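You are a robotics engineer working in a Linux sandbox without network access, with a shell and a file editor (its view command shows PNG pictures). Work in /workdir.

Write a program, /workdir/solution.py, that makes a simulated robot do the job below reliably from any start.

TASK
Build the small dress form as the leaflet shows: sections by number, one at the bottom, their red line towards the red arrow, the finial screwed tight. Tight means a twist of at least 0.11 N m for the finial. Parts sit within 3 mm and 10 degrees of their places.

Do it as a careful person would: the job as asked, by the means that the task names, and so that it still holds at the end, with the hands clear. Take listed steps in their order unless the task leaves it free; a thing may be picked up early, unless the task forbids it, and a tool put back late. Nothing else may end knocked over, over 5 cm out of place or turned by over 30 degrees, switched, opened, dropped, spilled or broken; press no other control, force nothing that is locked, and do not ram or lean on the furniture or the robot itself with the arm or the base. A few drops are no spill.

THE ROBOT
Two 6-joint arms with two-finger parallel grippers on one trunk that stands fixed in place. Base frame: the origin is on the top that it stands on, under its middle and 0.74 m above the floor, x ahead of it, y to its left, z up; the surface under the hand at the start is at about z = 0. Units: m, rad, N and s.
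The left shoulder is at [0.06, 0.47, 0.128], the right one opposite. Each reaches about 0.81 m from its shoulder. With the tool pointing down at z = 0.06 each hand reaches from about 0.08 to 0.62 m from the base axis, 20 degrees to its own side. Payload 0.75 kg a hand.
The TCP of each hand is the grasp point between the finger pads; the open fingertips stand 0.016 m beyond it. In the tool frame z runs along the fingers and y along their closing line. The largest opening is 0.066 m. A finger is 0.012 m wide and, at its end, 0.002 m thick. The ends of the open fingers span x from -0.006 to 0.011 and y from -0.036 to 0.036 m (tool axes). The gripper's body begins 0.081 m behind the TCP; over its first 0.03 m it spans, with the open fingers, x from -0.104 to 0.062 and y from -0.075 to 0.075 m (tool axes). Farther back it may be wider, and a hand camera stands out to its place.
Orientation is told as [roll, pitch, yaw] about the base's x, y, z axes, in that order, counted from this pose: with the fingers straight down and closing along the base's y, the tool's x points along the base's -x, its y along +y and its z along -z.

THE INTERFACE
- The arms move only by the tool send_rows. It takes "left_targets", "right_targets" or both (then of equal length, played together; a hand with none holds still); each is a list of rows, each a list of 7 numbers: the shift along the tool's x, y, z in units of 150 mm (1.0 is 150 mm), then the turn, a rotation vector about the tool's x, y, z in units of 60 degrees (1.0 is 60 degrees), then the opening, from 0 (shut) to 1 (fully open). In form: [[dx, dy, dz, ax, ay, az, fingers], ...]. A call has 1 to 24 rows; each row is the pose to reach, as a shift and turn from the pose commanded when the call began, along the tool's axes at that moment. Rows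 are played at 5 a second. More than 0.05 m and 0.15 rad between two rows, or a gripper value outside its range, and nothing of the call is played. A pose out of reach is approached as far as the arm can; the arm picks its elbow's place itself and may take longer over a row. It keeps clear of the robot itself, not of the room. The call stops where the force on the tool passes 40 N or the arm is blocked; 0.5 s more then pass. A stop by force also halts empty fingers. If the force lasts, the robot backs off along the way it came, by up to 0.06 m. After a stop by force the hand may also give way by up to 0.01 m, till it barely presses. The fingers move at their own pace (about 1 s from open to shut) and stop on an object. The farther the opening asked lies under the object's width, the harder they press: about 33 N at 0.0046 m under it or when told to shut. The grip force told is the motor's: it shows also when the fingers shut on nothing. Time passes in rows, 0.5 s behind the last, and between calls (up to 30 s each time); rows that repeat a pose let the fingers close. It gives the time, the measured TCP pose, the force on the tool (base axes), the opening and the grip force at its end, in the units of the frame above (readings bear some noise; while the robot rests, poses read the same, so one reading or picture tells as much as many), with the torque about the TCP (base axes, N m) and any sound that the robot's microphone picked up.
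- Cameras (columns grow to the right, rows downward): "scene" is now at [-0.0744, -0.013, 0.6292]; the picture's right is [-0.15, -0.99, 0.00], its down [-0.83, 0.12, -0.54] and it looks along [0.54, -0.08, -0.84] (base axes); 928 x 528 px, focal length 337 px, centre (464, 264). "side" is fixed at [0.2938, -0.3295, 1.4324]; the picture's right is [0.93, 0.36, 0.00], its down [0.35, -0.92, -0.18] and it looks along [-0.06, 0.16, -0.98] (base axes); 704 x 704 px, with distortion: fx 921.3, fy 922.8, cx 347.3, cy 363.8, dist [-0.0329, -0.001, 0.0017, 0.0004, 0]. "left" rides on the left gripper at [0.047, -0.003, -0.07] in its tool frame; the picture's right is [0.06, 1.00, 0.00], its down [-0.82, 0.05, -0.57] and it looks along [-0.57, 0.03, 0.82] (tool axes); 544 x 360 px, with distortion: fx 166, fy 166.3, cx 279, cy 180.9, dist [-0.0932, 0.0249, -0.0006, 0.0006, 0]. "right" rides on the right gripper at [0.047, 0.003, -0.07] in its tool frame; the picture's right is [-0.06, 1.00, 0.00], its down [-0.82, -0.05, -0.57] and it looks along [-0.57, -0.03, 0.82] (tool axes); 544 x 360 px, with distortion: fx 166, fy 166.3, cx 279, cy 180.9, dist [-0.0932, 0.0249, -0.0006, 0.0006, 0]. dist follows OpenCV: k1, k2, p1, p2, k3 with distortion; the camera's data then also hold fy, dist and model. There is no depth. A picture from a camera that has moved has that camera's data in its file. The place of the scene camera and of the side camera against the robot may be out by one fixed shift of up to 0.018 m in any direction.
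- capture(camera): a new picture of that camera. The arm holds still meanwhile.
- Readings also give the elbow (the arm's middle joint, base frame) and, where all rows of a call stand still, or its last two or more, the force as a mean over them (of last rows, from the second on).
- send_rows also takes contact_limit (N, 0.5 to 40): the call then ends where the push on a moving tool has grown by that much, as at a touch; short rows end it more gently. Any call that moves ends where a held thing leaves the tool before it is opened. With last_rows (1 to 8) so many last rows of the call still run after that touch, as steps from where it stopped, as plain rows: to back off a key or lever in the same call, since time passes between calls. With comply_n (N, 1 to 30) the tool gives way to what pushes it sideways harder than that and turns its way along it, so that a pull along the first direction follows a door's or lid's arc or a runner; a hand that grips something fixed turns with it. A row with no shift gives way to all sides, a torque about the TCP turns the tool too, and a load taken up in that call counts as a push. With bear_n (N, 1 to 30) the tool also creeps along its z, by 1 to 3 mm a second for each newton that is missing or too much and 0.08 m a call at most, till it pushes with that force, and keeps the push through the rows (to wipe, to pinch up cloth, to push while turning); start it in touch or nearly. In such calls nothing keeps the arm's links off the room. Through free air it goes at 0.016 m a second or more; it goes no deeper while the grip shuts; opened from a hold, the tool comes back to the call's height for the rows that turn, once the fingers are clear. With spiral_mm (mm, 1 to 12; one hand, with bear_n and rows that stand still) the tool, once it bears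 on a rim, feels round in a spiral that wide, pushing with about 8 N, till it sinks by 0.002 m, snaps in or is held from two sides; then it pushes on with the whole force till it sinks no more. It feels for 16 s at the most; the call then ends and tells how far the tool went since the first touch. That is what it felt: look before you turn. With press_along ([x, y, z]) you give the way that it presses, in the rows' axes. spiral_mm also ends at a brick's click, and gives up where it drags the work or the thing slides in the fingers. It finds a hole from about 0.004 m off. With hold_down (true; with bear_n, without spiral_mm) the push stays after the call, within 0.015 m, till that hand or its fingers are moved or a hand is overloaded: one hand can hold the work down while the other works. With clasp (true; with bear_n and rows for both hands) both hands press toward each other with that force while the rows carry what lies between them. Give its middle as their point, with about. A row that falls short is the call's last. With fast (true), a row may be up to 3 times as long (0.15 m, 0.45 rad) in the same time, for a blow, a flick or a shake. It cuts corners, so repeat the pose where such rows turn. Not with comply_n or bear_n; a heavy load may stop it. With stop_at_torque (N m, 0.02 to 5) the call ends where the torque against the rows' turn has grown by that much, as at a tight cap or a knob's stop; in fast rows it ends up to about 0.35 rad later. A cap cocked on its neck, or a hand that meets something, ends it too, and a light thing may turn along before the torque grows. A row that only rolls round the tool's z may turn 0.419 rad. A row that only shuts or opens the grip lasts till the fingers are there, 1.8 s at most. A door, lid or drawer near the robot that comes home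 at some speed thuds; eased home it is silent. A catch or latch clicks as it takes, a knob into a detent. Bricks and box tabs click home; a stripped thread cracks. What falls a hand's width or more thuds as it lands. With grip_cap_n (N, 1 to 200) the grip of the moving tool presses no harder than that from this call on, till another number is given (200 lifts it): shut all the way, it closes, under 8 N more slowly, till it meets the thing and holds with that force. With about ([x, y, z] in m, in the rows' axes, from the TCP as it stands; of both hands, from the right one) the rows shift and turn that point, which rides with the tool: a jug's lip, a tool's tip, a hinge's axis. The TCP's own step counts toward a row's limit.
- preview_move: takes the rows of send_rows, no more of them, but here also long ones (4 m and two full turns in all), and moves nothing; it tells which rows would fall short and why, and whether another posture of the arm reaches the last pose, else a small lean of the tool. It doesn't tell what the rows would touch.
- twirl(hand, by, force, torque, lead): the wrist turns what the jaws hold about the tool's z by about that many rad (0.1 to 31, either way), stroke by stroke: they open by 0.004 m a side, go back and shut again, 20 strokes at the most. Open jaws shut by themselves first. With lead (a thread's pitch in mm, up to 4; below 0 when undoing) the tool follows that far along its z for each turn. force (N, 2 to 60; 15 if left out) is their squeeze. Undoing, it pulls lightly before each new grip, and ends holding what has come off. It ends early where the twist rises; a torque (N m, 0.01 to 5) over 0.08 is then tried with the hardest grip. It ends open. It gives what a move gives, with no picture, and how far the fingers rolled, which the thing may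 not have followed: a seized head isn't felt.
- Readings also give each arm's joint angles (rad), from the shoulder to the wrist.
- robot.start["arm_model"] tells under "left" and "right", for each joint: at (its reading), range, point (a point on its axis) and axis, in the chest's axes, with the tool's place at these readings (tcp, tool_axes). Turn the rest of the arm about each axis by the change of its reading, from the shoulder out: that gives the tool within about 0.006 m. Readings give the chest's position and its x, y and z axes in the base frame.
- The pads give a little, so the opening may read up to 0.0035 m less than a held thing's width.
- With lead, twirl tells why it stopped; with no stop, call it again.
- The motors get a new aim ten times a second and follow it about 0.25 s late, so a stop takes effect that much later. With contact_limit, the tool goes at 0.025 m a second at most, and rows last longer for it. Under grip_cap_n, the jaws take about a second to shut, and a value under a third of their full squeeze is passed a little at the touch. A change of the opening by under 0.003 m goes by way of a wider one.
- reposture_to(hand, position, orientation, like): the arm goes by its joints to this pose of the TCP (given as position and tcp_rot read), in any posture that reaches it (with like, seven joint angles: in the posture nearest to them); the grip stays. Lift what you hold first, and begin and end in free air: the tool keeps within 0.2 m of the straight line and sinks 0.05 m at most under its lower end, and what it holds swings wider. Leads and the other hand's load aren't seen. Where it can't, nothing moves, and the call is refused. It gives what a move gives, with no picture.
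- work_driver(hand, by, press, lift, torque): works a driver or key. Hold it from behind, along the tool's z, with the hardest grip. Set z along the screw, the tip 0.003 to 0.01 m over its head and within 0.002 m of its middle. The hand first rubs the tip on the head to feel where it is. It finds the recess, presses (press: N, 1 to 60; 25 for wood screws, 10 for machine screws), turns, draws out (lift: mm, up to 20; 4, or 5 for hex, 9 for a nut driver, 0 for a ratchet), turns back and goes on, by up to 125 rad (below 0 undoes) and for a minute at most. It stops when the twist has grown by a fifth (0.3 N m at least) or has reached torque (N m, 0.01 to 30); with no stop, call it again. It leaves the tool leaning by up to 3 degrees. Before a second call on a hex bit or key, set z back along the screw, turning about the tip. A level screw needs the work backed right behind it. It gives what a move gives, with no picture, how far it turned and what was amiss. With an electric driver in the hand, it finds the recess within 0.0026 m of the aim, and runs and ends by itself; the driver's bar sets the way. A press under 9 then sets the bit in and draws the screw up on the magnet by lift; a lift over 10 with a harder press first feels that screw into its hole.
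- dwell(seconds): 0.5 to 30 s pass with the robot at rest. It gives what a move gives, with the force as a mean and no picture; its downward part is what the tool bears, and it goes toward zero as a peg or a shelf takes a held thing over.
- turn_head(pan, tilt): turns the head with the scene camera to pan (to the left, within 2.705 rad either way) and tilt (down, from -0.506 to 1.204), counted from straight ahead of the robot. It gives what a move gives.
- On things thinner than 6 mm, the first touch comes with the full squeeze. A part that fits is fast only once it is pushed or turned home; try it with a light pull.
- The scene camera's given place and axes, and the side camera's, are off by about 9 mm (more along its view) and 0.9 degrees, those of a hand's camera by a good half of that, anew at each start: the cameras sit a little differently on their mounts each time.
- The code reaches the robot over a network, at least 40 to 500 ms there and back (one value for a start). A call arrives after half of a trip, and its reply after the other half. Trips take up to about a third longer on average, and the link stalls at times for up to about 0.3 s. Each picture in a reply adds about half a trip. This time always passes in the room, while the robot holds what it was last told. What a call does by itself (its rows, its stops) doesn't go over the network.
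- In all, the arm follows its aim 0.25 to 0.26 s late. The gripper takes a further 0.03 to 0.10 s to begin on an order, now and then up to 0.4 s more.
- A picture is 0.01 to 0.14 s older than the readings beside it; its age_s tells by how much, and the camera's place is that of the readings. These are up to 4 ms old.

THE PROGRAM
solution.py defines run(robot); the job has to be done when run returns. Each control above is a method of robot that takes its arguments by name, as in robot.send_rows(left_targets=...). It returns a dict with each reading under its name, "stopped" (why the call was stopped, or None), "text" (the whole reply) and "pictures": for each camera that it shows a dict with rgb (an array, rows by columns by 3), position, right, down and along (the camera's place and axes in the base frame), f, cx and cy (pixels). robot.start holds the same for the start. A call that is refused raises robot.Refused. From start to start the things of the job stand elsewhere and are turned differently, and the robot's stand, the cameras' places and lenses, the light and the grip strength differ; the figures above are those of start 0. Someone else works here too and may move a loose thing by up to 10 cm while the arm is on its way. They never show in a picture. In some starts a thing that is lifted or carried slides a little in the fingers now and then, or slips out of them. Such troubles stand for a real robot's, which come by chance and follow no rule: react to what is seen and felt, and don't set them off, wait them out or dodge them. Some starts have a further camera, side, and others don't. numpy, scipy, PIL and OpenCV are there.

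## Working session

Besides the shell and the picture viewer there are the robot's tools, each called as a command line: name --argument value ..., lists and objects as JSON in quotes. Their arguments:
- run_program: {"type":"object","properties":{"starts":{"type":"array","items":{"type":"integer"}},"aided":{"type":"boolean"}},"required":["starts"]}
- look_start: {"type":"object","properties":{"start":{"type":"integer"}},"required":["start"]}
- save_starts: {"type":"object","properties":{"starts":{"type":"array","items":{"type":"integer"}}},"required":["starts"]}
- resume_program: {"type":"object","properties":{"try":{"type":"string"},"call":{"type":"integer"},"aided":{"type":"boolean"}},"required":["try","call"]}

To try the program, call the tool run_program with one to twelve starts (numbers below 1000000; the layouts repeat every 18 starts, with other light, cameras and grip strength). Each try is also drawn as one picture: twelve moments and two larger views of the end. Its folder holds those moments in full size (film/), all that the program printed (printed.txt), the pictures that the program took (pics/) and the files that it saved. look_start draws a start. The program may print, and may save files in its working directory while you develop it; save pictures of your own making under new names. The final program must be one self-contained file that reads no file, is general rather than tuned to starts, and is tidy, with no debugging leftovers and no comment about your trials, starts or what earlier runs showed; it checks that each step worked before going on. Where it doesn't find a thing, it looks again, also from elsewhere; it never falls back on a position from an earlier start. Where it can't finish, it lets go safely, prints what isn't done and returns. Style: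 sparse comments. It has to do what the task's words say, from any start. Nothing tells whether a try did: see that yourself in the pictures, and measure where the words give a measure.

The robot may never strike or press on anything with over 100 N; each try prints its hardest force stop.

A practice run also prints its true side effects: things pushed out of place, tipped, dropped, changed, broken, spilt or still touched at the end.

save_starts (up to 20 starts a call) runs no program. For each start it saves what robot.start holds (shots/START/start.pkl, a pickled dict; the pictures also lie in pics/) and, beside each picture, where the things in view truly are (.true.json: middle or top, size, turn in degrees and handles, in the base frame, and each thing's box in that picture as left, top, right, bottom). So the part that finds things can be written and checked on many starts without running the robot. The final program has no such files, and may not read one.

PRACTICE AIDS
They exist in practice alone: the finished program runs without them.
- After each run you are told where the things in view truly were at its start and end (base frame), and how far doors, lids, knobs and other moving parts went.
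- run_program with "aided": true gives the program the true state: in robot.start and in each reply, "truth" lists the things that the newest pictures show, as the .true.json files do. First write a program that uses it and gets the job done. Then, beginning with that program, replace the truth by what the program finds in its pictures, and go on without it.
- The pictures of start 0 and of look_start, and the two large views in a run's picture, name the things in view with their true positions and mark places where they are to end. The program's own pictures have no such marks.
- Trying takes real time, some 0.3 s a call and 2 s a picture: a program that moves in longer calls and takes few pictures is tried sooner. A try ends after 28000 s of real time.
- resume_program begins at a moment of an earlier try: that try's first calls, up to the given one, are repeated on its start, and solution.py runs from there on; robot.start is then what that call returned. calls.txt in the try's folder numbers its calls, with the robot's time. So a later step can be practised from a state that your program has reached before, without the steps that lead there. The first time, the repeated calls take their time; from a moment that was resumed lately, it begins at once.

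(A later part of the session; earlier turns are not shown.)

```bash
cd /workdir && g(){ grep -v "settle\|look \[\|^ *$" runs/021_start$1/printed.txt; }; for s in 0 2 3 4 5 6 9 10 11 13 14; do echo == $s; g $s | sed -n '/CHECKPOINT pole/,/CHECKPOINT spacer/p' | grep "in hand\|probe\|push\|PLACED\|TROUBLE\|Trying" | cut -c1-150; done
```

```text
== 0
  43    97s v19 in hand 0.63 [-0.1 -0.9 -1.7 | -0.1 0.1 -0.0] err <0.6 -0.5 -0.9 t1/1> gap 9.0
  48   118s v19 left probe [0.2 0.0 -10.1 | 0.1 0.0 0.0] at [-49.6 4.3 99.3] lag [1.8 -1.4 6.6 | -0.5 -0.3 -0.0] F [1.4 1.5 4.5] T [-0.02  0.12 -0.28]
  49   120s v19 left push [0.4 -1.0 -25.0 | -0.3 0.1 0.2] at [-49.4 3.8 84.3] lag [2.2 -2.1 9.6 | -1.0 -0.2 0.2] F [-1.6  4.   7.3] T [ 0.24  0.09 -0.
  55   130s v21 PLACED pole 0.56 [0.6 -0.3 -0.0 | 0.2 0.3 -0.0] true <0.0 0.3 -0.5 t0/0> pole (true [-50.0 0.0 143.0] yaw -89 tilt 0)
== 2
  43    99s v19 in hand 0.65 [0.1 -0.2 -1.2 | -0.1 -0.0 0.0] err <0.9 -0.4 -0.5 t1/1> gap 9.0
  47   117s v19 left probe [-0.2 -0.6 -9.6 | -0.1 0.0 -0.2] at [-50.2 2.6 100.3] lag [1.2 -1.8 7.1 | -0.8 -0.3 -0.2] F [2.  0.  3.1] T [-0.05  0.08 -0
  48   120s v19 left push [0.1 -1.3 -25.2 | -0.5 0.3 0.0] at [-49.4 2.4 84.6] lag [2.1 -2.2 9.5 | -1.2 -0.0 0.0] F [-1.1  4.4  7.9] T [ 0.21  0.11 -0.
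  54   130s v21 PLACED pole 0.58 [0.4 -0.1 -0.0 | 0.1 0.2 0.0] true <-0.1 -0.2 -0.5 t0/0> pole (true [-50.0 0.0 143.0] yaw -90 tilt 0)
== 3
  43    94s v19 in hand 0.63 [-0.2 0.3 -1.1 | -0.4 0.2 0.0] err <0.2 -0.5 -1.2 t1/1> gap 9.1
  49   116s v19 left probe [0.2 -0.4 -10.2 | 0.1 0.2 0.3] at [-49.3 4.1 99.7] lag [1.9 -1.6 6.5 | -0.5 -0.2 0.3] F [1.9 0.4 2.6] T [-0.03  0.07 -0.27]
  50   119s v19 left push [0.4 -1.0 -24.7 | -0.4 0.2 0.3] at [-49.1 4.0 85.2] lag [2.2 -1.8 10.0 | -1.1 -0.3 0.3] F [-0.7  2.4  5.6] T [-0.01  0.1  -0
  56   128s v21 PLACED pole 0.54 [0.9 -0.6 -0.0 | 0.3 0.4 -0.0] true <0.2 -0.1 -0.5 t0/0> pole (true [-50.0 0.0 143.0] yaw -89 tilt 0)
== 4
  43    94s v19 in hand 0.62 [-0.7 -2.4 -1.5 | 1.1 -0.4 0.0] err <0.1 -0.0 -1.3 t1/1> gap 9.2
  48   113s v19 left probe [0.7 -0.8 -8.4 | -0.4 0.0 0.1] at [-49.2 3.7 100.8] lag [0.4 -2.4 8.3 | -1.0 -0.4 -0.1] F [ 1.  -0.4  3.3] T [-0.09  0.13 -
  49   115s v19 left push [0.6 -1.2 -25.3 | -0.5 0.2 0.3] at [-49.1 3.5 83.8] lag [0.7 -2.8 9.3 | -1.2 -0.3 0.0] F [-1.8  2.3  6.2] T [ 0.26 -0.04  0.
  55   124s v21 PLACED pole 0.56 [0.9 -0.0 -0.0 | 0.0 0.4 0.0] true <0.1 -0.2 -0.5 t0/0> pole (true [-50.0 0.0 143.0] yaw -90 tilt 0)
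== 5
  43    96s v19 in hand 0.64 [0.6 -0.5 -2.2 | 0.2 0.5 -0.0] err <1.5 0.3 -2.3 t0/1> gap 9.2
  49   118s v19 left probe [-0.1 0.3 -9.5 | 0.1 -0.0 0.1] at [-50.1 2.7 101.1] lag [1.4 -1.1 7.2 | -0.5 -0.4 0.1] F [0.9 0.3 2.9] T [ 0.01  0.07 -0.26
  50   121s v19 left push [-0.1 0.0 -26.4 | -0.1 0.0 0.2] at [-50.1 2.6 84.1] lag [1.5 -1.3 8.3 | -0.8 -0.4 0.2] F [-1.   1.1  3.8] T [-0.27 -0.03 -0.
  56   131s v21 PLACED pole 0.57 [0.5 -0.3 -0.0 | 0.1 0.2 -0.0] true <-0.1 -0.1 -0.5 t0/0> pole (true [-50.0 0.0 143.0] yaw -90 tilt 0)
== 6
  43   100s v19 in hand 0.57 [0.0 1.3 -0.3 | -0.4 0.4 0.0] err <0.7 0.7 0.0 t1/1> gap 9.2
  45   113s v19 left probe [0.2 0.1 -10.4 | -0.1 -0.2 0.3] at [-49.8 2.7 97.6] lag [1.5 -1.2 5.7 | -0.8 -0.6 0.3] F [0.9 0.1 2.6] T [ 0.01 -0.02 -0.12
  46   115s v19 left push [0.8 -0.8 -24.8 | -0.5 0.1 0.2] at [-49.0 2.2 83.2] lag [1.8 -2.1 8.9 | -1.1 -0.5 0.2] F [-1.4  5.3  9.6] T [ 0.38 -0.02  0.
  52   124s v21 PLACED pole 0.53 [0.8 0.1 -0.0 | -0.1 0.4 -0.0] true <0.2 -0.2 -0.5 t0/0> pole (true [-50.0 0.0 143.0] yaw -90 tilt 0)
== 9
  43    98s v19 in hand 0.65 [0.0 0.0 -1.5 | -0.3 0.1 -0.0] err <0.9 -0.5 -1.7 t1/1> gap 9.0
  49   120s v19 left probe [0.7 -0.6 -6.6 | -0.4 0.2 0.1] at [-49.1 4.3 102.9] lag [2.4 -1.3 9.9 | -1.0 -0.2 0.1] F [ 0.7 -0.4  2.7] T [ 0.01  0.11 -0
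  50   122s v19 left push [0.9 -1.0 -25.1 | -0.3 0.1 0.1] at [-49.0 3.9 84.4] lag [2.7 -2.0 9.4 | -0.9 -0.3 0.1] F [-1.1  2.4  4.3] T [ 0.13  0.09 -0.
  56   132s v21 PLACED pole 0.58 [0.8 -0.4 -0.0 | 0.2 0.4 0.0] true <0.1 -0.1 -0.5 t0/0> pole (true [-50.0 0.0 143.0] yaw -89 tilt 0)
== 10
  43    96s v19 in hand 0.64 [0.0 0.5 -1.5 | -0.0 0.2 0.0] err <0.6 0.2 -1.5 t1/1> gap 9.3
  49   119s v19 left probe [0.7 -3.9 -2.1 | -1.2 0.1 0.2] at [-49.2 1.2 107.3] lag [0.8 -4.5 14.0 | -1.8 -0.4 -0.0] F [ 1.3  1.4 11. ] T [-0.05  0.14 
  52   120s v21 in hand 0.65 [0.5 -1.9 1.0 | 0.6 0.1 0.0] err <1.8 0.9 -1.4 t1/1> gap 9.3
  58   142s v21 left probe [0.7 -0.1 -9.7 | 0.1 0.1 0.3] at [-49.7 4.9 98.6] lag [0.7 -2.2 6.4 | -0.6 -0.3 0.0] F [ 1.5 -0.4  1.8] T [-0.06  0.11 -0.2
  59   144s v21 left push [1.0 -1.3 -25.1 | -0.5 0.2 0.5] at [-49.2 4.3 83.2] lag [2.4 -2.6 8.5 | -0.9 -0.4 0.5] F [-2.   4.7  9.6] T [ 0.37 -0.03  0.
  65   154s v23 PLACED pole 0.58 [1.0 -3.3 -0.0 | 1.5 0.5 0.0] true <0.3 -3.3 -0.5 t0/2> pole (true [-50.0 -3.0 143.0] yaw -90 tilt 2)
== 11
  43   104s v19 in hand 0.65 [-0.3 -0.3 -1.1 | -0.0 0.0 0.0] err <0.6 -0.7 -0.7 t1/1> gap 9.1
  48   124s v19 left probe [-0.2 -0.1 -9.6 | -0.0 0.2 -0.1] at [-49.7 4.3 100.1] lag [-0.3 -2.0 7.2 | -0.7 -0.3 -0.4] F [ 1.5 -0.5  3.5] T [-0.02  0.0
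  49   126s v19 left push [0.3 -0.5 -24.8 | -0.3 0.3 0.4] at [-49.1 4.1 84.9] lag [0.4 -2.3 9.9 | -0.9 -0.1 0.1] F [-1.   0.9  6.3] T [ 0.2  -0.02  0.
  55   136s v21 PLACED pole 0.57 [1.2 -0.4 -0.0 | 0.2 0.5 -0.0] true <0.1 -0.1 -0.5 t0/0> pole (true [-50.0 0.0 143.0] yaw -90 tilt 0)
== 13
  43    96s v19 in hand 0.62 [-0.3 -1.0 -3.0 | 0.2 -0.4 -0.0] err <0.7 0.1 -2.2 t1/1> gap 8.8
  45   108s v19 left probe [0.8 0.2 -10.6 | 0.2 -0.1 0.3] at [-49.5 4.2 100.3] lag [0.3 -2.1 6.1 | -0.5 -0.4 0.0] F [ 0.7 -1.4  3.3] T [ 0.05  0.06 -0
  46   110s v19 left push [1.0 0.1 -27.1 | 0.0 0.1 0.2] at [-49.1 4.2 83.8] lag [2.0 -2.1 7.2 | -0.6 -0.5 0.2] F [-1.1  1.8  5.7] T [ 0.25 -0.15  0.07
  52   120s v21 PLACED pole 0.56 [0.6 -0.4 -0.0 | 0.2 0.3 -0.0] true <0.1 0.1 -0.5 t0/0> pole (true [-50.0 0.0 143.0] yaw -90 tilt 0)
== 14
  43   105s v19 in hand 0.57 [0.3 -0.1 -1.6 | 0.2 -0.0 -0.0] err <2.1 -0.0 -1.5 t1/1> gap 9.0
  49   128s v19 left probe [0.1 -0.1 -9.5 | -0.2 -0.1 0.1] at [-50.4 2.9 101.9] lag [2.5 -1.2 6.1 | -0.8 -0.6 0.3] F [-0.3  0.6  3.8] T [ 0.35 -0.24  
  50   131s v19 left push [0.9 -0.3 -25.9 | -0.4 0.1 0.3] at [-49.4 2.9 85.5] lag [3.5 -1.3 7.6 | -1.0 -0.4 0.5] F [-0.8  3.3  7.7] T [ 0.45 -0.16  0.
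  56   142s v21 PLACED pole 0.56 [0.7 -0.2 -0.0 | 0.1 0.3 -0.0] true <0.2 0.1 -0.5 t0/0> pole (true [-50.0 0.0 143.0] yaw -90 tilt 0)
```

```bash
cd /workdir && cat > g.sh <<'E'
#!/bin/bash
# g.sh RUN START [from] [to]
grep -v "settle\|look \[\|^ *$" runs/$(printf %03d $1)_start$2/printed.txt | sed -n "/${3:-.}/,/${4:-ZZZZ}/p" | cut -c1-${W:-200}
E
chmod +x g.sh; ./g.sh 21 15 "CHECKPOINT section 7" "CHECKPOINT neck"; echo; ./g.sh 21 6 | grep -n "FOOT\|TROUBLE\|Trying\|heard\|drag\|rejected\|stopped" | head -40
```

```text
 243   510s v58 CHECKPOINT section 7
 244   510s v58 plan section 7 [-65.4 -194.1 20.0] yaw -7.3 tilt 0.0 right lean 42 pick None
 247   518s v59 inspect section 7 0.58 0.52 <0.1 -0.3 0.3 y-1 t0/0> own <-0.1 -0.3 0.2 y-1 t1/0>
 250   524s v59 gripped 47.2 [-0.0 -0.8 0.3] <-0.1 0.9 0.3 y-1 t1/0>
 254   531s v61 in hand 0.25 [-1.8 -1.0 -4.3 | 1.8 -0.9 0.0] err <2.1 0.4 -0.7 y-1 t2/11> gap 44.0
 254   531s v61 tip 0.62 [-1.1 -0.1 224.0] err [1.0 0.1 1.0]
 258   542s v61 probe [-0.7 1.2 -12.8 | 0.2 -0.0 0.1] [7.9 9.6 2.6] <1.7 0.3 -0.8 y-2 t0/10>
 259   544s v61 probe [-1.6 1.4 -23.2 | 0.8 -0.1 0.0] [5.8 8.3 5.2] <1.9 -0.6 -0.2 y-2 t1/10>
 260   545s v61 low [-2.5 5.0 23.5 | 2.9 0.1 -0.4] [ 1.   4.2 15.9] <2.0 0.1 -0.5 y-1 t3/10>
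Trying again: the section 7 sticks on the pole.
 260   545s v61 TROUBLE (true [-55.0 5.0 250.0] yaw -89 tilt 10)
 263   548s v63 in hand 0.33 [-1.7 0.1 0.1 | -2.5 -5.3 -1.5] err <0.1 0.6 -0.7 y-3 t5/10> gap 43.6
 265   556s v63 set down [1.8 0.6 1.2 | 0.8 0.7 -0.8] <0.3 -0.4 0.2 y-3 t1/2>
 272   570s v65 PLACED section 6 0.51 [9.2 2.2 -0.3 | 0.0 0.0 1.2] true <9.1 2.9 -0.0 y-0 t0/0> pole (true [-41.0 2.0 167.0] yaw -89 tilt 1)
 272   570s v65 CHECKPOINT section 7
 273   570s v65 plan section 7 [-60.0 -150.0 20.0] yaw -91.3 tilt 0.0 right lean 42 pick None
 275   575s v66 inspect section 7 0.59 0.59 <0.7 0.4 0.1 y-1 t0/0> own <0.7 0.2 0.2 y-1 t0/0>
 278   581s v66 gripped 47.6 [0.3 0.5 -0.6] <0.2 0.4 0.1 y-1 t1/1>
 282   586s v68 in hand 0.41 [-0.4 -0.1 0.7 | -0.1 -0.7 -0.2] err <0.8 0.9 -0.9 y-1 t1/1> gap 47.6
 282   586s v68 tip 0.56 [10.1 2.0 223.8] err [-7.8 -1.8 -47.2]
 286   598s v68 probe [0.2 -0.1 -11.1 | 0.1 -0.0 -0.0] [6.1 7.8 3. ] <0.9 1.0 -0.1 y-1 t0/0>
 287   600s v68 probe [0.4 -0.3 -27.5 | -0.0 -0.2 -0.5] [-2.6 -3.9 -1.5] <1.1 0.9 -0.5 y-0 t0/0>
 288   601s v68 low [0.7 -1.0 9.7 | -0.0 -0.4 -0.4] [8.2 9.2 2.7] <1.2 0.2 -0.3 y-0 t0/0>
 292   610s v68 seated [1.0 1.1 0.7 | 0.5 -0.4 0.1] [0.9 0.4 6.6] <1.5 0.2 0.7 y-1 t1/1>
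 298   619s v70 PLACED section 7 0.38 [8.2 1.7 -0.9 | 0.0 0.0 -1.7] true <8.5 1.9 -1.0 y-0 t0/0> pole (true [-41.0 2.0 167.0] yaw -89 tilt 1)
 298   619s v70 CHECKPOINT neck piece

43:Trying again: the section 1 has slipped in the fingers.
44: 110   242s v31 TROUBLE (true [-51.0 -8.0 329.0] yaw -89 tilt 8)
120: 290   594s v64 plan section 6 [-153.7 284.0 16.8] yaw 40.5 tilt 11.8 left lean 31 drag [-119.0 264.0 16.8] yaw 40.5 tilt 11.8
122: 296   610s v65 dragged (true [-127.0 265.0 20.0] yaw 33 tilt 0) [-12.4  11.3  17.6]
195:Trying again: a move was refused (row 1 steps farther than a row can; nothing moved).
196: 520  1167s v90 TROUBLE 
199: 536  1203s v93    >> send_rows {'stop_at_torque': 0.12} stopped in row 5 (right hand): the torque grew by the amount asked; the commanded pose is now the measured one
202:Trying again: a move was refused (row 1 steps farther than a row can; nothing moved).
203: 545  1227s v93 TROUBLE 
204: 552  1242s v95 FOOT MOVED 0.69 [1.4 -5.1 0.0 | 0.0 0.0 -5.4] [-48.8 -4.8 43.0] yaw -95.1 tilt 0.0 (true [-49.0 -5.0 26.0] yaw -96 tilt 0)
208: 566  1281s v96    >> send_rows {'stop_at_torque': 0.12} stopped in row 6 (right hand): the torque grew by the amount asked; the commanded pose is now the measured one
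211:Trying again: the fingers have missed the finial.
212: 577  1313s v96 TROUBLE 
213: 584  1327s v98 FOOT MOVED 0.72 [-3.6 -22.0 0.0 | 0.0 0.0 -25.4] [-52.4 -26.8 43.0] yaw -120.6 tilt 0.0 (true [-53.0 -27.0 26.0] yaw -121 tilt 0)
216: 591  1344s v99    >> send_rows {'stop_at_torque': 0.12} stopped in row 7 (right hand): the torque grew by the amount asked; the commanded pose is now the measured one
219: 603  1376s v99    >> send_rows {'stop_at_torque': 0.12} stopped in row 4 (right hand): the torque grew by the amount asked; the commanded pose is now the measured one
221: 609  1388s v99    >> send_rows {'stop_at_torque': 0.12} stopped in row 4 (right hand): the torque grew by the amount asked; the commanded pose is now the measured one
225: 626  1422s v101 FOOT MOVED 0.72 [1.0 -1.0 0.0 | 0.0 0.0 -1.3] [-51.4 -27.8 43.0] yaw -121.9 tilt 0.0 (true [-52.0 -28.0 26.0] yaw -123 tilt 0)
```

```bash
cd /workdir && ./g.sh 21 6 "CHECKPOINT tighten" | cut -c1-210; echo; ./g.sh 21 14 "CHECKPOINT tighten" | cut -c1-170 | tail -32
```

```text
 420   851s v89 CHECKPOINT tighten
 429   873s v90 stroke 0 0 -50 [-2.6 -0.4 -0.5] 0.17 [-54.0 -1.0 278.0] yaw -129 [-52.0 -1.0 143.0] yaw -92 [-50.0 0.0 26.0] yaw -90
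 434   889s v90 stroke 1 0 -50 [-1.9 0.1 -2.2] 0.17 [-53.0 0.0 278.0] yaw 131 [-51.0 0.0 143.0] yaw -92 [-50.0 0.0 26.0] yaw -90
 438   903s v90 stroke 2 0 -50 [0.2 0.6 0.1] 0.20 [-51.0 1.0 277.0] yaw 31 [-50.0 0.0 143.0] yaw -93 [-50.0 0.0 26.0] yaw -90
 442   916s v90 stroke 3 0 -50 [0.6 0.6 0.2] 0.23 [-51.0 0.0 277.0] yaw -69 [-50.0 0.0 143.0] yaw -94 [-50.0 0.0 26.0] yaw -90
 446   928s v90 stroke 4 0 -51 [-0.0 -0.9 0.6] 0.19 [-52.0 -2.0 277.0] yaw -169 [-51.0 -1.0 143.0] yaw -93 [-50.0 0.0 26.0] yaw -90
 450   941s v90 stroke 5 0 -50 [0.6 1.1 0.6] 0.22 [-51.0 1.0 276.0] yaw 90 [-51.0 0.0 143.0] yaw -93 [-50.0 0.0 26.0] yaw -90
 454   955s v90 stroke 6 0 -50 [1.1 -0.0 1.5] 0.24 [-50.0 0.0 276.0] yaw -9 [-50.0 0.0 143.0] yaw -94 [-50.0 0.0 26.0] yaw -90
 458   969s v90 stroke 7 0 -50 [1.1 -0.4 1.3] 0.24 [-51.0 -1.0 276.0] yaw -110 [-50.0 -1.0 143.0] yaw -93 [-50.0 0.0 26.0] yaw -90
 462   983s v90 stroke 8 0 -51 [-0.3 0.5 0.7] 0.21 [-52.0 0.0 276.0] yaw 150 [-51.0 0.0 143.0] yaw -93 [-50.0 0.0 26.0] yaw -90
 466   996s v90 stroke 9 0 -50 [0.2 -0.3 0.9] 0.04 [-52.0 -1.0 275.0] yaw 51 [-51.0 0.0 143.0] yaw -93 [-50.0 0.0 26.0] yaw -90
 470  1010s v90 stroke 10 0 -50 [0.3 0.2 0.8] 0.27 [-51.0 0.0 275.0] yaw -49 [-51.0 0.0 143.0] yaw -93 [-50.0 0.0 26.0] yaw -90
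 474  1023s v90 stroke 11 0 -50 [1.1 0.5 1.5] 0.21 [-51.0 0.0 275.0] yaw -149 [-51.0 0.0 143.0] yaw -93 [-50.0 0.0 26.0] yaw -90
 478  1037s v90 stroke 12 0 -50 [0.7 -0.4 1.5] 0.19 [-51.0 -1.0 274.0] yaw 111 [-51.0 -1.0 143.0] yaw -93 [-50.0 0.0 26.0] yaw -90
 482  1051s v90 stroke 13 0 -50 [0.6 -0.0 -0.1] 0.19 [-51.0 0.0 274.0] yaw 12 [-50.0 0.0 143.0] yaw -94 [-50.0 0.0 26.0] yaw -90
 486  1064s v90 stroke 14 0 -50 [0.2 -0.1 1.4] 0.18 [-51.0 0.0 274.0] yaw -88 [-51.0 0.0 143.0] yaw -94 [-50.0 0.0 26.0] yaw -90
 490  1078s v90 stroke 15 0 -50 [-0.4 -0.2 0.1] 0.17 [-53.0 -1.0 274.0] yaw 172 [-51.0 -1.0 143.0] yaw -93 [-50.0 0.0 26.0] yaw -90
 494  1092s v90 stroke 16 0 -50 [0.4 -0.7 0.2] 0.15 [-51.0 -1.0 273.0] yaw 72 [-51.0 -1.0 143.0] yaw -94 [-50.0 0.0 26.0] yaw -90
 498  1106s v90 stroke 17 0 -50 [0.0 -1.5 0.3] 0.15 [-52.0 -2.0 273.0] yaw -28 [-51.0 -1.0 143.0] yaw -93 [-50.0 0.0 26.0] yaw -90
 502  1119s v90 stroke 18 0 -50 [0.2 0.6 2.3] 0.19 [-51.0 0.0 273.0] yaw -129 [-51.0 0.0 142.0] yaw -94 [-50.0 0.0 26.0] yaw -90
 506  1131s v90 stroke 19 0 -51 [-0.9 0.2 0.7] 0.15 [-52.0 0.0 272.0] yaw 132 [-51.0 0.0 143.0] yaw -93 [-50.0 0.0 26.0] yaw -90
 512  1147s v90 stroke 20 0 -50 [-1.9 -0.6 0.4] 0.11 [-53.0 -1.0 272.0] yaw 32 [-52.0 0.0 143.0] yaw -93 [-50.0 0.0 26.0] yaw -90
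 518  1164s v90 stroke 21 0 -48 [1.2 0.2 -0.1] 0.40 [-50.0 0.0 272.0] yaw -36 [-50.0 0.0 143.0] yaw -96 [-50.0 0.0 26.0] yaw -90
Trying again: a move was refused (row 1 steps farther than a row can; nothing moved).
 520  1167s v90 TROUBLE 
 527  1182s v92 PLACED finial 0.64 [-0.6 -0.3 0.2 | 0.0 0.0 0.0] true <-0.8 -0.2 1.0 t0/0> pole (true [-50.0 0.0 143.0] yaw -94 tilt 0)
 527  1182s v92 CHECKPOINT tighten
 536  1203s v93    >> send_rows {'stop_at_torque': 0.12} stopped in row 5 (right hand): the torque grew by the amount asked; the commanded pose is now the measured one
 536  1203s v93 stroke 0 1 25 [-4.2 -0.7 0.2] -0.21 [-54.0 -8.0 272.0] yaw -30 [-52.0 -4.0 143.0] yaw -89 [-50.0 0.0 26.0] yaw -90
 543  1224s v93 stroke 1 0 -48 [6.2 -2.8 1.1] 0.42 [-62.0 -10.0 272.0] yaw -37 [-55.0 -7.0 143.0] yaw -97 [-49.0 -5.0 26.0] yaw -96
Trying again: a move was refused (row 1 steps farther than a row can; nothing moved).
 545  1227s v93 TROUBLE 
 552  1242s v95 FOOT MOVED 0.69 [1.4 -5.1 0.0 | 0.0 0.0 -5.4] [-48.8 -4.8 43.0] yaw -95.1 tilt 0.0 (true [-49.0 -5.0 26.0] yaw -96 tilt 0)
 552  1242s v95 PLACED finial 0.64 [-1.5 -0.2 0.4 | 0.0 0.0 0.0] true <-2.2 -0.2 1.0 t0/0> pole (true [-50.0 -5.0 143.0] yaw -96 tilt 0)
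 552  1242s v95 CHECKPOINT tighten
 561  1268s v96 stroke 0 0 -49 [6.9 -3.9 0.9] 0.38 [-60.0 -16.0 272.0] yaw -41 [-52.0 -12.0 143.0] yaw -101 [-46.0 -9.0 26.0] yaw -100
 566  1281s v96    >> send_rows {'stop_at_torque': 0.12} stopped in row 6 (right hand): the torque grew by the amount asked; the commanded pose is now the measured one
 566  1281s v96 stroke 1 1 21 [-1.2 -0.7 -2.7] -0.16 [-50.0 -17.0 272.0] yaw -41 [-48.0 -13.0 143.0] yaw -101 [-46.0 -9.0 26.0] yaw -101
 573  1302s v96 stroke 2 0 -51 [4.3 -2.7 3.0] 0.27 [-65.0 -16.0 273.0] yaw -61 [-58.0 -22.0 143.0] yaw -121 [-52.0 -27.0 27.0] yaw -120
Trying again: the fingers have missed the finial.
 577  1313s v96 TROUBLE 
 584  1327s v98 FOOT MOVED 0.72 [-3.6 -22.0 0.0 | 0.0 0.0 -25.4] [-52.4 -26.8 43.0] yaw -120.6 tilt 0.0 (true [-53.0 -27.0 26.0] yaw -121 tilt 0)
 584  1327s v98 PLACED finial 0.68 [-0.7 0.9 0.7 | 0.0 0.0 0.0] true <-0.6 0.8 1.0 t0/0> pole (true [-53.0 -27.0 143.0] yaw -121 tilt 0)
 584  1327s v98 CHECKPOINT tighten
 591  1344s v99    >> send_rows {'stop_at_torque': 0.12} stopped in row 7 (right hand): the torque grew by the amount asked; the commanded pose is now the measured one
 591  1344s v99 stroke 0 1 14 [-1.3 -0.6 0.9] -0.12 [-55.0 -30.0 272.0] yaw -61 [-54.0 -28.0 143.0] yaw -121 [-53.0 -27.0 26.0] yaw -121
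 598  1365s v99 stroke 1 0 -49 [2.5 -1.8 -0.3] 0.38 [-64.0 -34.0 272.0] yaw -64 [-58.0 -31.0 143.0] yaw -124 [-52.0 -28.0 26.0] yaw -123
 603  1376s v99    >> send_rows {'stop_at_torque': 0.12} stopped in row 4 (right hand): the torque grew by the amount asked; the commanded pose is now the measured one
 603  1376s v99 stroke 2 1 35 [-2.2 -1.9 -0.1] -0.05 [-55.0 -32.0 272.0] yaw -66 [-53.0 -30.0 143.0] yaw -126 [-52.0 -28.0 26.0] yaw -123
 609  1388s v99    >> send_rows {'stop_at_torque': 0.12} stopped in row 4 (right hand): the torque grew by the amount asked; the commanded pose is now the measured one
 609  1388s v99 stroke 3 2 41 [-1.7 -0.2 0.2] -0.15 [-54.0 -29.0 272.0] yaw -66 [-53.0 -29.0 143.0] yaw -126 [-52.0 -28.0 26.0] yaw -123
 615  1399s v99 squeeze [-0.4 0.3 0.3] (true [-53.0 -28.0 272.0] yaw -66 tilt 0) (true [-53.0 -28.0 143.0] yaw -126 tilt 0)
 620  1410s v99 squeeze [0.0 0.6 -0.6] (true [-53.0 -27.0 272.0] yaw -66 tilt 0) (true [-53.0 -28.0 143.0] yaw -126 tilt 0)
 626  1422s v101 FOOT MOVED 0.72 [1.0 -1.0 0.0 | 0.0 0.0 -1.3] [-51.4 -27.8 43.0] yaw -121.9 tilt 0.0 (true [-52.0 -28.0 26.0] yaw -123 tilt 0)
 626  1422s v101 PLACED finial 0.61 [-1.5 0.1 0.8 | 0.0 0.0 0.0] true <-1.6 -0.2 1.0 t0/0> pole (true [-52.0 -28.0 143.0] yaw -126 tilt 0)
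The dress form is built and its finial is tight.
 626  1422s v101 END po<-0.6 -0.2 -0.5 t0/0> sp<-0.6 -1.2 -0.0 t0/0> se<-1.2 -1.2 -0.0 y-4 t0/0> se<-1.2 -0.2 -0.0 y-4 t0/0> se<-0.8 -1.1 -0.0 y-6 t0/0> se<-1.4 0.1 0.0 y-5 t0/0> se<-0.7 0.4 -1.0 y-5 
.

 475  1176s v75    >> send_rows {'stop_at_torque': 0.12} stopped in row 6 (right hand): the torque grew by the amount asked; the commanded pose is now the measured one
 475  1176s v75 stroke 27 1 20 [-1.9 -1.4 -1.5] -0.12 [-52.0 -3.0 272.0] yaw 8 [-51.0 -1.0 143.0] yaw -92 [-50.0 0.0 26.0] yaw -91
 480  1188s v75 squeeze [-1.0 0.2 -2.3] (true [-51.0 0.0 272.0] yaw 8 tilt 0) (true [-50.0 0.0 143.0] yaw -92 tilt 0)
 484  1198s v75 squeeze [0.0 0.2 0.4] (true [-50.0 0.0 272.0] yaw 8 tilt 0) (true [-50.0 0.0 143.0] yaw -92 tilt 0)
 490  1209s v77 FOOT MOVED 0.69 [-0.5 -0.3 0.0 | 0.0 0.0 -1.4] [-49.7 -0.1 43.0] yaw -90.5 tilt 0.0 (true [-50.0 0.0 26.0] yaw -91 tilt 0)
 490  1209s v77 PLACED finial 0.64 [-1.2 -0.5 0.9 | 0.0 0.0 0.0] true <-0.3 0.1 1.0 t0/0> pole (true [-50.0 0.0 143.0] yaw -92 tilt 0)
 499  1236s v78 stroke 0 0 -49 [-2.7 -0.3 -0.8] 0.41 [-51.0 0.0 272.0] yaw 3 [-51.0 0.0 143.0] yaw -97 [-50.0 0.0 26.0] yaw -91
 506  1254s v78    >> send_rows {'stop_at_torque': 0.12} stopped in row 6 (right hand): the torque grew by the amount asked; the commanded pose is now the measured one
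 506  1254s v78 stroke 1 1 22 [-3.1 -1.9 -0.3] -0.03 [-53.0 -2.0 272.0] yaw 10 [-51.0 -1.0 143.0] yaw -90 [-50.0 0.0 26.0] yaw -91
 513  1276s v78 stroke 2 0 -49 [-3.0 -0.8 -0.2] 0.48 [-51.0 0.0 272.0] yaw 3 [-50.0 0.0 143.0] yaw -97 [-50.0 0.0 26.0] yaw -91
 519  1291s v78    >> send_rows {'stop_at_torque': 0.12} stopped in row 5 (right hand): the torque grew by the amount asked; the commanded pose is now the measured one
 519  1291s v78 stroke 3 1 20 [-2.8 -0.9 -1.1] -0.05 [-52.0 -2.0 272.0] yaw 6 [-51.0 -1.0 143.0] yaw -94 [-50.0 0.0 26.0] yaw -91
 526  1314s v78 stroke 4 0 -49 [-1.2 0.6 -0.1] 0.35 [-50.0 1.0 272.0] yaw 3 [-50.0 0.0 143.0] yaw -97 [-50.0 0.0 26.0] yaw -91
 532  1333s v78 stroke 5 0 -48 [-2.0 -0.4 -1.0] 0.44 [-51.0 0.0 272.0] yaw 3 [-50.0 0.0 143.0] yaw -97 [-50.0 0.0 26.0] yaw -91
 538  1349s v78    >> send_rows {'stop_at_torque': 0.12} stopped in row 6 (right hand): the torque grew by the amount asked; the commanded pose is now the measured one
 538  1349s v78 stroke 6 1 18 [-2.0 -0.9 -1.1] 0.00 [-52.0 -1.0 272.0] yaw 4 [-51.0 -1.0 143.0] yaw -96 [-50.0 0.0 26.0] yaw -91
 545  1371s v78 stroke 7 0 -48 [-1.0 0.9 -0.2] 0.46 [-51.0 1.0 272.0] yaw 3 [-50.0 0.0 143.0] yaw -97 [-50.0 0.0 26.0] yaw -92
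 551  1386s v78    >> send_rows {'stop_at_torque': 0.12} stopped in row 7 (right hand): the torque grew by the amount asked; the commanded pose is now the measured one
 551  1386s v78 stroke 8 1 20 [-1.5 -1.6 -0.4] -0.13 [-51.0 -2.0 272.0] yaw 8 [-51.0 -1.0 143.0] yaw -92 [-50.0 0.0 26.0] yaw -92
 558  1409s v78 stroke 9 0 -49 [-0.5 -0.4 0.3] 0.51 [-50.0 0.0 272.0] yaw 2 [-50.0 0.0 143.0] yaw -98 [-50.0 0.0 26.0] yaw -92
 564  1428s v78 stroke 10 0 -48 [-1.4 0.0 -1.9] 0.41 [-51.0 0.0 272.0] yaw 3 [-50.0 0.0 143.0] yaw -97 [-50.0 0.0 26.0] yaw -92
 571  1447s v78    >> send_rows {'stop_at_torque': 0.12} stopped in row 10 (right hand): the torque grew by the amount asked; the commanded pose is now the measured one
 571  1447s v78 stroke 11 1 -3 [-0.6 0.2 1.1] -0.07 [-50.0 0.0 272.0] yaw 8 [-50.0 0.0 143.0] yaw -92 [-50.0 0.0 26.0] yaw -92
 577  1461s v78    >> send_rows {'stop_at_torque': 0.12} stopped in row 4 (right hand): the torque grew by the amount asked; the commanded pose is now the measured one
 577  1461s v78 stroke 12 2 41 [-2.6 -0.7 -1.9] -0.06 [-52.0 -1.0 272.0] yaw 4 [-51.0 -1.0 143.0] yaw -96 [-50.0 0.0 26.0] yaw -92
 582  1472s v78 squeeze [0.1 0.6 -1.0] (true [-50.0 0.0 272.0] yaw 6 tilt 0) (true [-50.0 0.0 143.0] yaw -95 tilt 0)
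 586  1482s v78 squeeze [1.0 0.7 -1.1] (true [-50.0 0.0 272.0] yaw 6 tilt 0) (true [-50.0 0.0 143.0] yaw -95 tilt 0)
 592  1494s v80 FOOT MOVED 0.69 [-0.3 -0.3 0.0 | 0.0 0.0 -1.5] [-50.0 -0.4 43.0] yaw -92.0 tilt 0.0 (true [-50.0 0.0 26.0] yaw -92 tilt 0)
 592  1494s v80 PLACED finial 0.64 [-1.1 -0.5 1.3 | 0.0 0.0 0.0] true <-0.0 0.4 1.0 t0/0> pole (true [-50.0 0.0 143.0] yaw -95 tilt 0)
The dress form is built and its finial is tight.
 592  1494s v80 END po<-0.0 0.4 -0.5 t0/0> sp<-0.0 0.4 -0.0 t0/0> se<0.1 -0.5 -0.0 y-2 t0/0> se<0.1 -0.5 -0.0 y-2 t0/0> se<-0.2 -0.6 -0.0 y-2 t0/0> se<-0.7 0.3 0.0 y-2 t0
.
```

```bash
cd /workdir && for s in 0 2 3 4 9 11 13 14; do echo == $s; ./g.sh 21 $s "stroke 19 " "squeeze" | grep -v ">>" | head -10 | cut -c17-150; done
```

```text
== 0
stroke 19 0 -50 [1.0 -1.4 -0.8] 0.18 [-49.0 -3.0 272.0] yaw -43 [-49.0 -1.0 143.0] yaw -93 [-50.0 0.0 26.0] yaw -90
stroke 20 0 -51 [-1.5 0.4 -1.9] 0.24 [-50.0 0.0 272.0] yaw -143 [-50.0 0.0 143.0] yaw -94 [-50.0 0.0 26.0] yaw -90
stroke 21 0 -49 [-1.3 0.6 0.4] 0.39 [-49.0 0.0 272.0] yaw 144 [-50.0 0.0 143.0] yaw -95 [-50.0 0.0 26.0] yaw -90
stroke 22 0 -49 [9.2 -3.2 0.4] 0.44 [-61.0 -10.0 272.0] yaw 147 [-54.0 -5.0 143.0] yaw -92 [-49.0 -1.0 26.0] yaw -92
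stroke 23 1 32 [-2.5 0.5 0.2] -0.05 [-52.0 -5.0 272.0] yaw 144 [-50.0 -3.0 143.0] yaw -95 [-49.0 -1.0 26.0] yaw -92
stroke 24 2 36 [-2.1 -0.0 -2.1] -0.07 [-51.0 -4.0 272.0] yaw 144 [-50.0 -3.0 143.0] yaw -95 [-49.0 -1.0 26.0] yaw -92
squeeze [-0.2 -0.2 0.1] (true [-50.0 -2.0 272.0] yaw 146 tilt 0) (true [-49.0 -2.0 143.0] yaw -94 tilt 0)
== 2
stroke 19 0 -50 [1.4 -1.3 -0.5] 0.29 [-50.0 -1.0 273.0] yaw 117 [-50.0 0.0 143.0] yaw -94 [-50.0 0.0 26.0] yaw -90
stroke 20 0 -50 [1.4 1.3 1.1] 0.22 [-49.0 2.0 272.0] yaw 17 [-50.0 1.0 143.0] yaw -93 [-50.0 0.0 26.0] yaw -90
stroke 21 0 -49 [1.5 -0.3 1.7] 0.41 [-50.0 0.0 272.0] yaw -62 [-50.0 0.0 143.0] yaw -96 [-50.0 0.0 26.0] yaw -90
stroke 22 1 16 [-1.8 0.1 0.2] -0.08 [-53.0 -5.0 272.0] yaw -56 [-51.0 -2.0 143.0] yaw -90 [-50.0 0.0 26.0] yaw -90
stroke 23 2 22 [-3.0 -0.6 -2.4] -0.14 [-54.0 -5.0 272.0] yaw -58 [-52.0 -2.0 143.0] yaw -92 [-50.0 0.0 26.0] yaw -90
squeeze [-0.0 2.0 -1.8] (true [-50.0 1.0 272.0] yaw -58 tilt 0) (true [-50.0 1.0 143.0] yaw -92 tilt 0)
== 3
stroke 19 0 -50 [0.8 0.2 1.1] 0.14 [-50.0 1.0 272.0] yaw 114 [-50.0 0.0 143.0] yaw -94 [-50.0 0.0 26.0] yaw -90
stroke 20 0 -51 [1.0 0.8 1.6] 0.17 [-51.0 1.0 272.0] yaw 15 [-50.0 0.0 142.0] yaw -94 [-50.0 0.0 26.0] yaw -90
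stroke 21 1 -40 [0.4 2.5 0.1] -0.16 [-51.0 2.0 272.0] yaw -57 [-51.0 1.0 143.0] yaw -93 [-50.0 0.0 26.0] yaw -90
move was refused (row 1 steps farther than a row can; nothing moved).
TROUBLE 
PLACED finial 0.69 [0.6 -0.2 0.2 | 0.0 0.0 0.0] true <0.2 -0.1 1.0 t0/0> pole (true [-50.0 0.0 143.0] yaw -92 tilt 0)
CHECKPOINT tighten
stroke 0 0 -49 [-0.0 0.1 -0.0] 0.31 [-51.0 0.0 272.0] yaw -59 [-51.0 0.0 143.0] yaw -95 [-50.0 0.0 26.0] yaw -90
stroke 1 1 12 [-1.1 -0.8 -0.1] -0.01 [-53.0 -5.0 272.0] yaw -54 [-51.0 -2.0 143.0] yaw -90 [-50.0 0.0 26.0] yaw -90
stroke 2 2 42 [-1.4 -0.3 -0.9] -0.13 [-52.0 -1.0 272.0] yaw -57 [-51.0 -1.0 143.0] yaw -93 [-50.0 0.0 26.0] yaw -90
== 4
stroke 19 0 -50 [0.6 0.3 1.7] 0.24 [-51.0 0.0 272.0] yaw -83 [-50.0 0.0 142.0] yaw -94 [-50.0 0.0 26.0] yaw -90
stroke 20 0 -50 [0.2 0.3 0.1] 0.20 [-51.0 0.0 272.0] yaw 177 [-50.0 0.0 142.0] yaw -94 [-50.0 0.0 26.0] yaw -90
stroke 21 0 -49 [-1.1 0.2 0.5] 0.33 [-51.0 0.0 272.0] yaw 107 [-51.0 0.0 143.0] yaw -95 [-50.0 0.0 26.0] yaw -90
stroke 22 1 5 [-0.3 0.9 -0.8] 0.02 [-53.0 -4.0 272.0] yaw 113 [-51.0 -2.0 143.0] yaw -89 [-50.0 0.0 26.0] yaw -90
stroke 23 2 42 [-1.9 -0.4 -1.5] -0.10 [-52.0 -2.0 272.0] yaw 108 [-51.0 -1.0 143.0] yaw -94 [-50.0 0.0 26.0] yaw -90
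squeeze [-0.8 0.6 -1.7] (true [-51.0 0.0 272.0] yaw 109 tilt 0) (true [-51.0 0.0 143.0] yaw -93 tilt 0)
== 9
stroke 19 0 -50 [0.3 -0.4 -1.5] 0.26 [-50.0 -2.0 273.0] yaw -33 [-50.0 -1.0 143.0] yaw -93 [-50.0 0.0 26.0] yaw -90
stroke 20 0 -50 [0.1 1.3 -0.1] 0.26 [-48.0 0.0 272.0] yaw -132 [-49.0 0.0 143.0] yaw -93 [-50.0 0.0 26.0] yaw -90
stroke 21 0 -50 [0.4 1.2 0.2] 0.35 [-51.0 -1.0 272.0] yaw 149 [-50.0 -1.0 143.0] yaw -94 [-50.0 0.0 26.0] yaw -90
stroke 22 1 33 [-2.4 -1.0 0.9] -0.09 [-52.0 -2.0 272.0] yaw 150 [-51.0 -1.0 143.0] yaw -93 [-50.0 0.0 26.0] yaw -90
stroke 23 2 41 [-2.1 0.7 -1.2] -0.17 [-51.0 -2.0 272.0] yaw 150 [-50.0 -1.0 143.0] yaw -94 [-50.0 0.0 26.0] yaw -90
squeeze [1.2 -0.1 1.3] (true [-48.0 -1.0 272.0] yaw 151 tilt 0) (true [-49.0 -1.0 143.0] yaw -92 tilt 0)
== 11
stroke 19 0 -50 [0.9 -0.7 0.9] 0.28 [-51.0 -1.0 272.0] yaw -44 [-51.0 -1.0 142.0] yaw -94 [-50.0 0.0 26.0] yaw -90
stroke 20 0 -51 [0.2 1.0 2.0] 0.26 [-51.0 0.0 272.0] yaw -144 [-50.0 0.0 142.0] yaw -94 [-50.0 0.0 26.0] yaw -90
stroke 21 0 -50 [0.1 0.4 -0.4] 0.40 [-52.0 0.0 272.0] yaw 142 [-51.0 0.0 143.0] yaw -95 [-50.0 0.0 26.0] yaw -90
stroke 22 1 30 [-3.2 0.4 0.3] -0.17 [-53.0 -5.0 272.0] yaw 146 [-52.0 -2.0 143.0] yaw -91 [-50.0 0.0 26.0] yaw -90
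stroke 23 2 33 [-2.8 0.5 -1.0] -0.08 [-53.0 -4.0 272.0] yaw 143 [-51.0 -2.0 143.0] yaw -94 [-50.0 0.0 26.0] yaw -90
squeeze [-0.8 0.4 -0.3] (true [-51.0 0.0 272.0] yaw 145 tilt 0) (true [-51.0 0.0 143.0] yaw -92 tilt 0)
== 13
stroke 19 0 -51 [-0.4 -0.5 0.5] 0.22 [-51.0 -1.0 273.0] yaw 12 [-51.0 0.0 143.0] yaw -93 [-50.0 0.0 26.0] yaw -90
stroke 20 0 -50 [0.5 -0.6 0.0] 0.24 [-51.0 -1.0 272.0] yaw -87 [-50.0 -1.0 143.0] yaw -94 [-50.0 0.0 26.0] yaw -90
stroke 21 0 -49 [-0.5 0.2 -0.1] 0.42 [-50.0 0.0 272.0] yaw -162 [-50.0 0.0 143.0] yaw -95 [-50.0 0.0 26.0] yaw -90
stroke 22 1 12 [-1.5 -0.3 0.2] -0.09 [-52.0 -2.0 272.0] yaw -160 [-51.0 -1.0 143.0] yaw -93 [-50.0 0.0 26.0] yaw -90
stroke 23 2 38 [-2.1 -1.4 0.2] -0.12 [-52.0 -2.0 272.0] yaw -161 [-51.0 -1.0 143.0] yaw -94 [-50.0 0.0 26.0] yaw -90
squeeze [0.6 0.4 -0.6] (true [-50.0 0.0 272.0] yaw -160 tilt 0) (true [-50.0 0.0 143.0] yaw -93 tilt 0)
== 14
stroke 19 0 -51 [-0.5 -0.3 -0.5] 0.19 [-50.0 0.0 274.0] yaw -161 [-50.0 0.0 144.0] yaw -94 [-50.0 0.0 26.0] yaw -90
stroke 20 0 -50 [-0.5 -0.3 -0.3] 0.18 [-50.0 0.0 275.0] yaw 100 [-50.0 0.0 145.0] yaw -94 [-50.0 0.0 26.0] yaw -90
stroke 21 0 -48 [-0.9 0.5 -1.7] 0.40 [-50.0 1.0 274.0] yaw 5 [-50.0 0.0 144.0] yaw -95 [-50.0 0.0 26.0] yaw -90
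stroke 22 0 -48 [-0.2 0.3 -0.4] 0.46 [-50.0 0.0 272.0] yaw 4 [-50.0 0.0 143.0] yaw -96 [-50.0 0.0 26.0] yaw -90
stroke 23 1 22 [-2.1 -0.8 -0.0] -0.08 [-52.0 -2.0 272.0] yaw 6 [-51.0 -1.0 143.0] yaw -94 [-50.0 0.0 26.0] yaw -90
stroke 24 0 -48 [-0.9 -0.4 -1.3] 0.49 [-50.0 0.0 273.0] yaw 5 [-50.0 0.0 143.0] yaw -96 [-50.0 0.0 26.0] yaw -90
stroke 25 0 -48 [-0.7 0.4 -2.6] 0.47 [-50.0 1.0 272.0] yaw 4 [-50.0 0.0 143.0] yaw -96 [-50.0 0.0 26.0] yaw -91
stroke 26 0 -48 [-0.2 0.3 0.1] 0.41 [-50.0 0.0 272.0] yaw 4 [-50.0 0.0 143.0] yaw -96 [-50.0 0.0 26.0] yaw -91
stroke 27 1 20 [-1.9 -1.4 -1.5] -0.12 [-52.0 -3.0 272.0] yaw 8 [-51.0 -1.0 143.0] yaw -92 [-50.0 0.0 26.0] yaw -91
squeeze [-1.0 0.2 -2.3] (true [-51.0 0.0 272.0] yaw 8 tilt 0) (true [-50.0 0.0 143.0] yaw -92 tilt 0)
```

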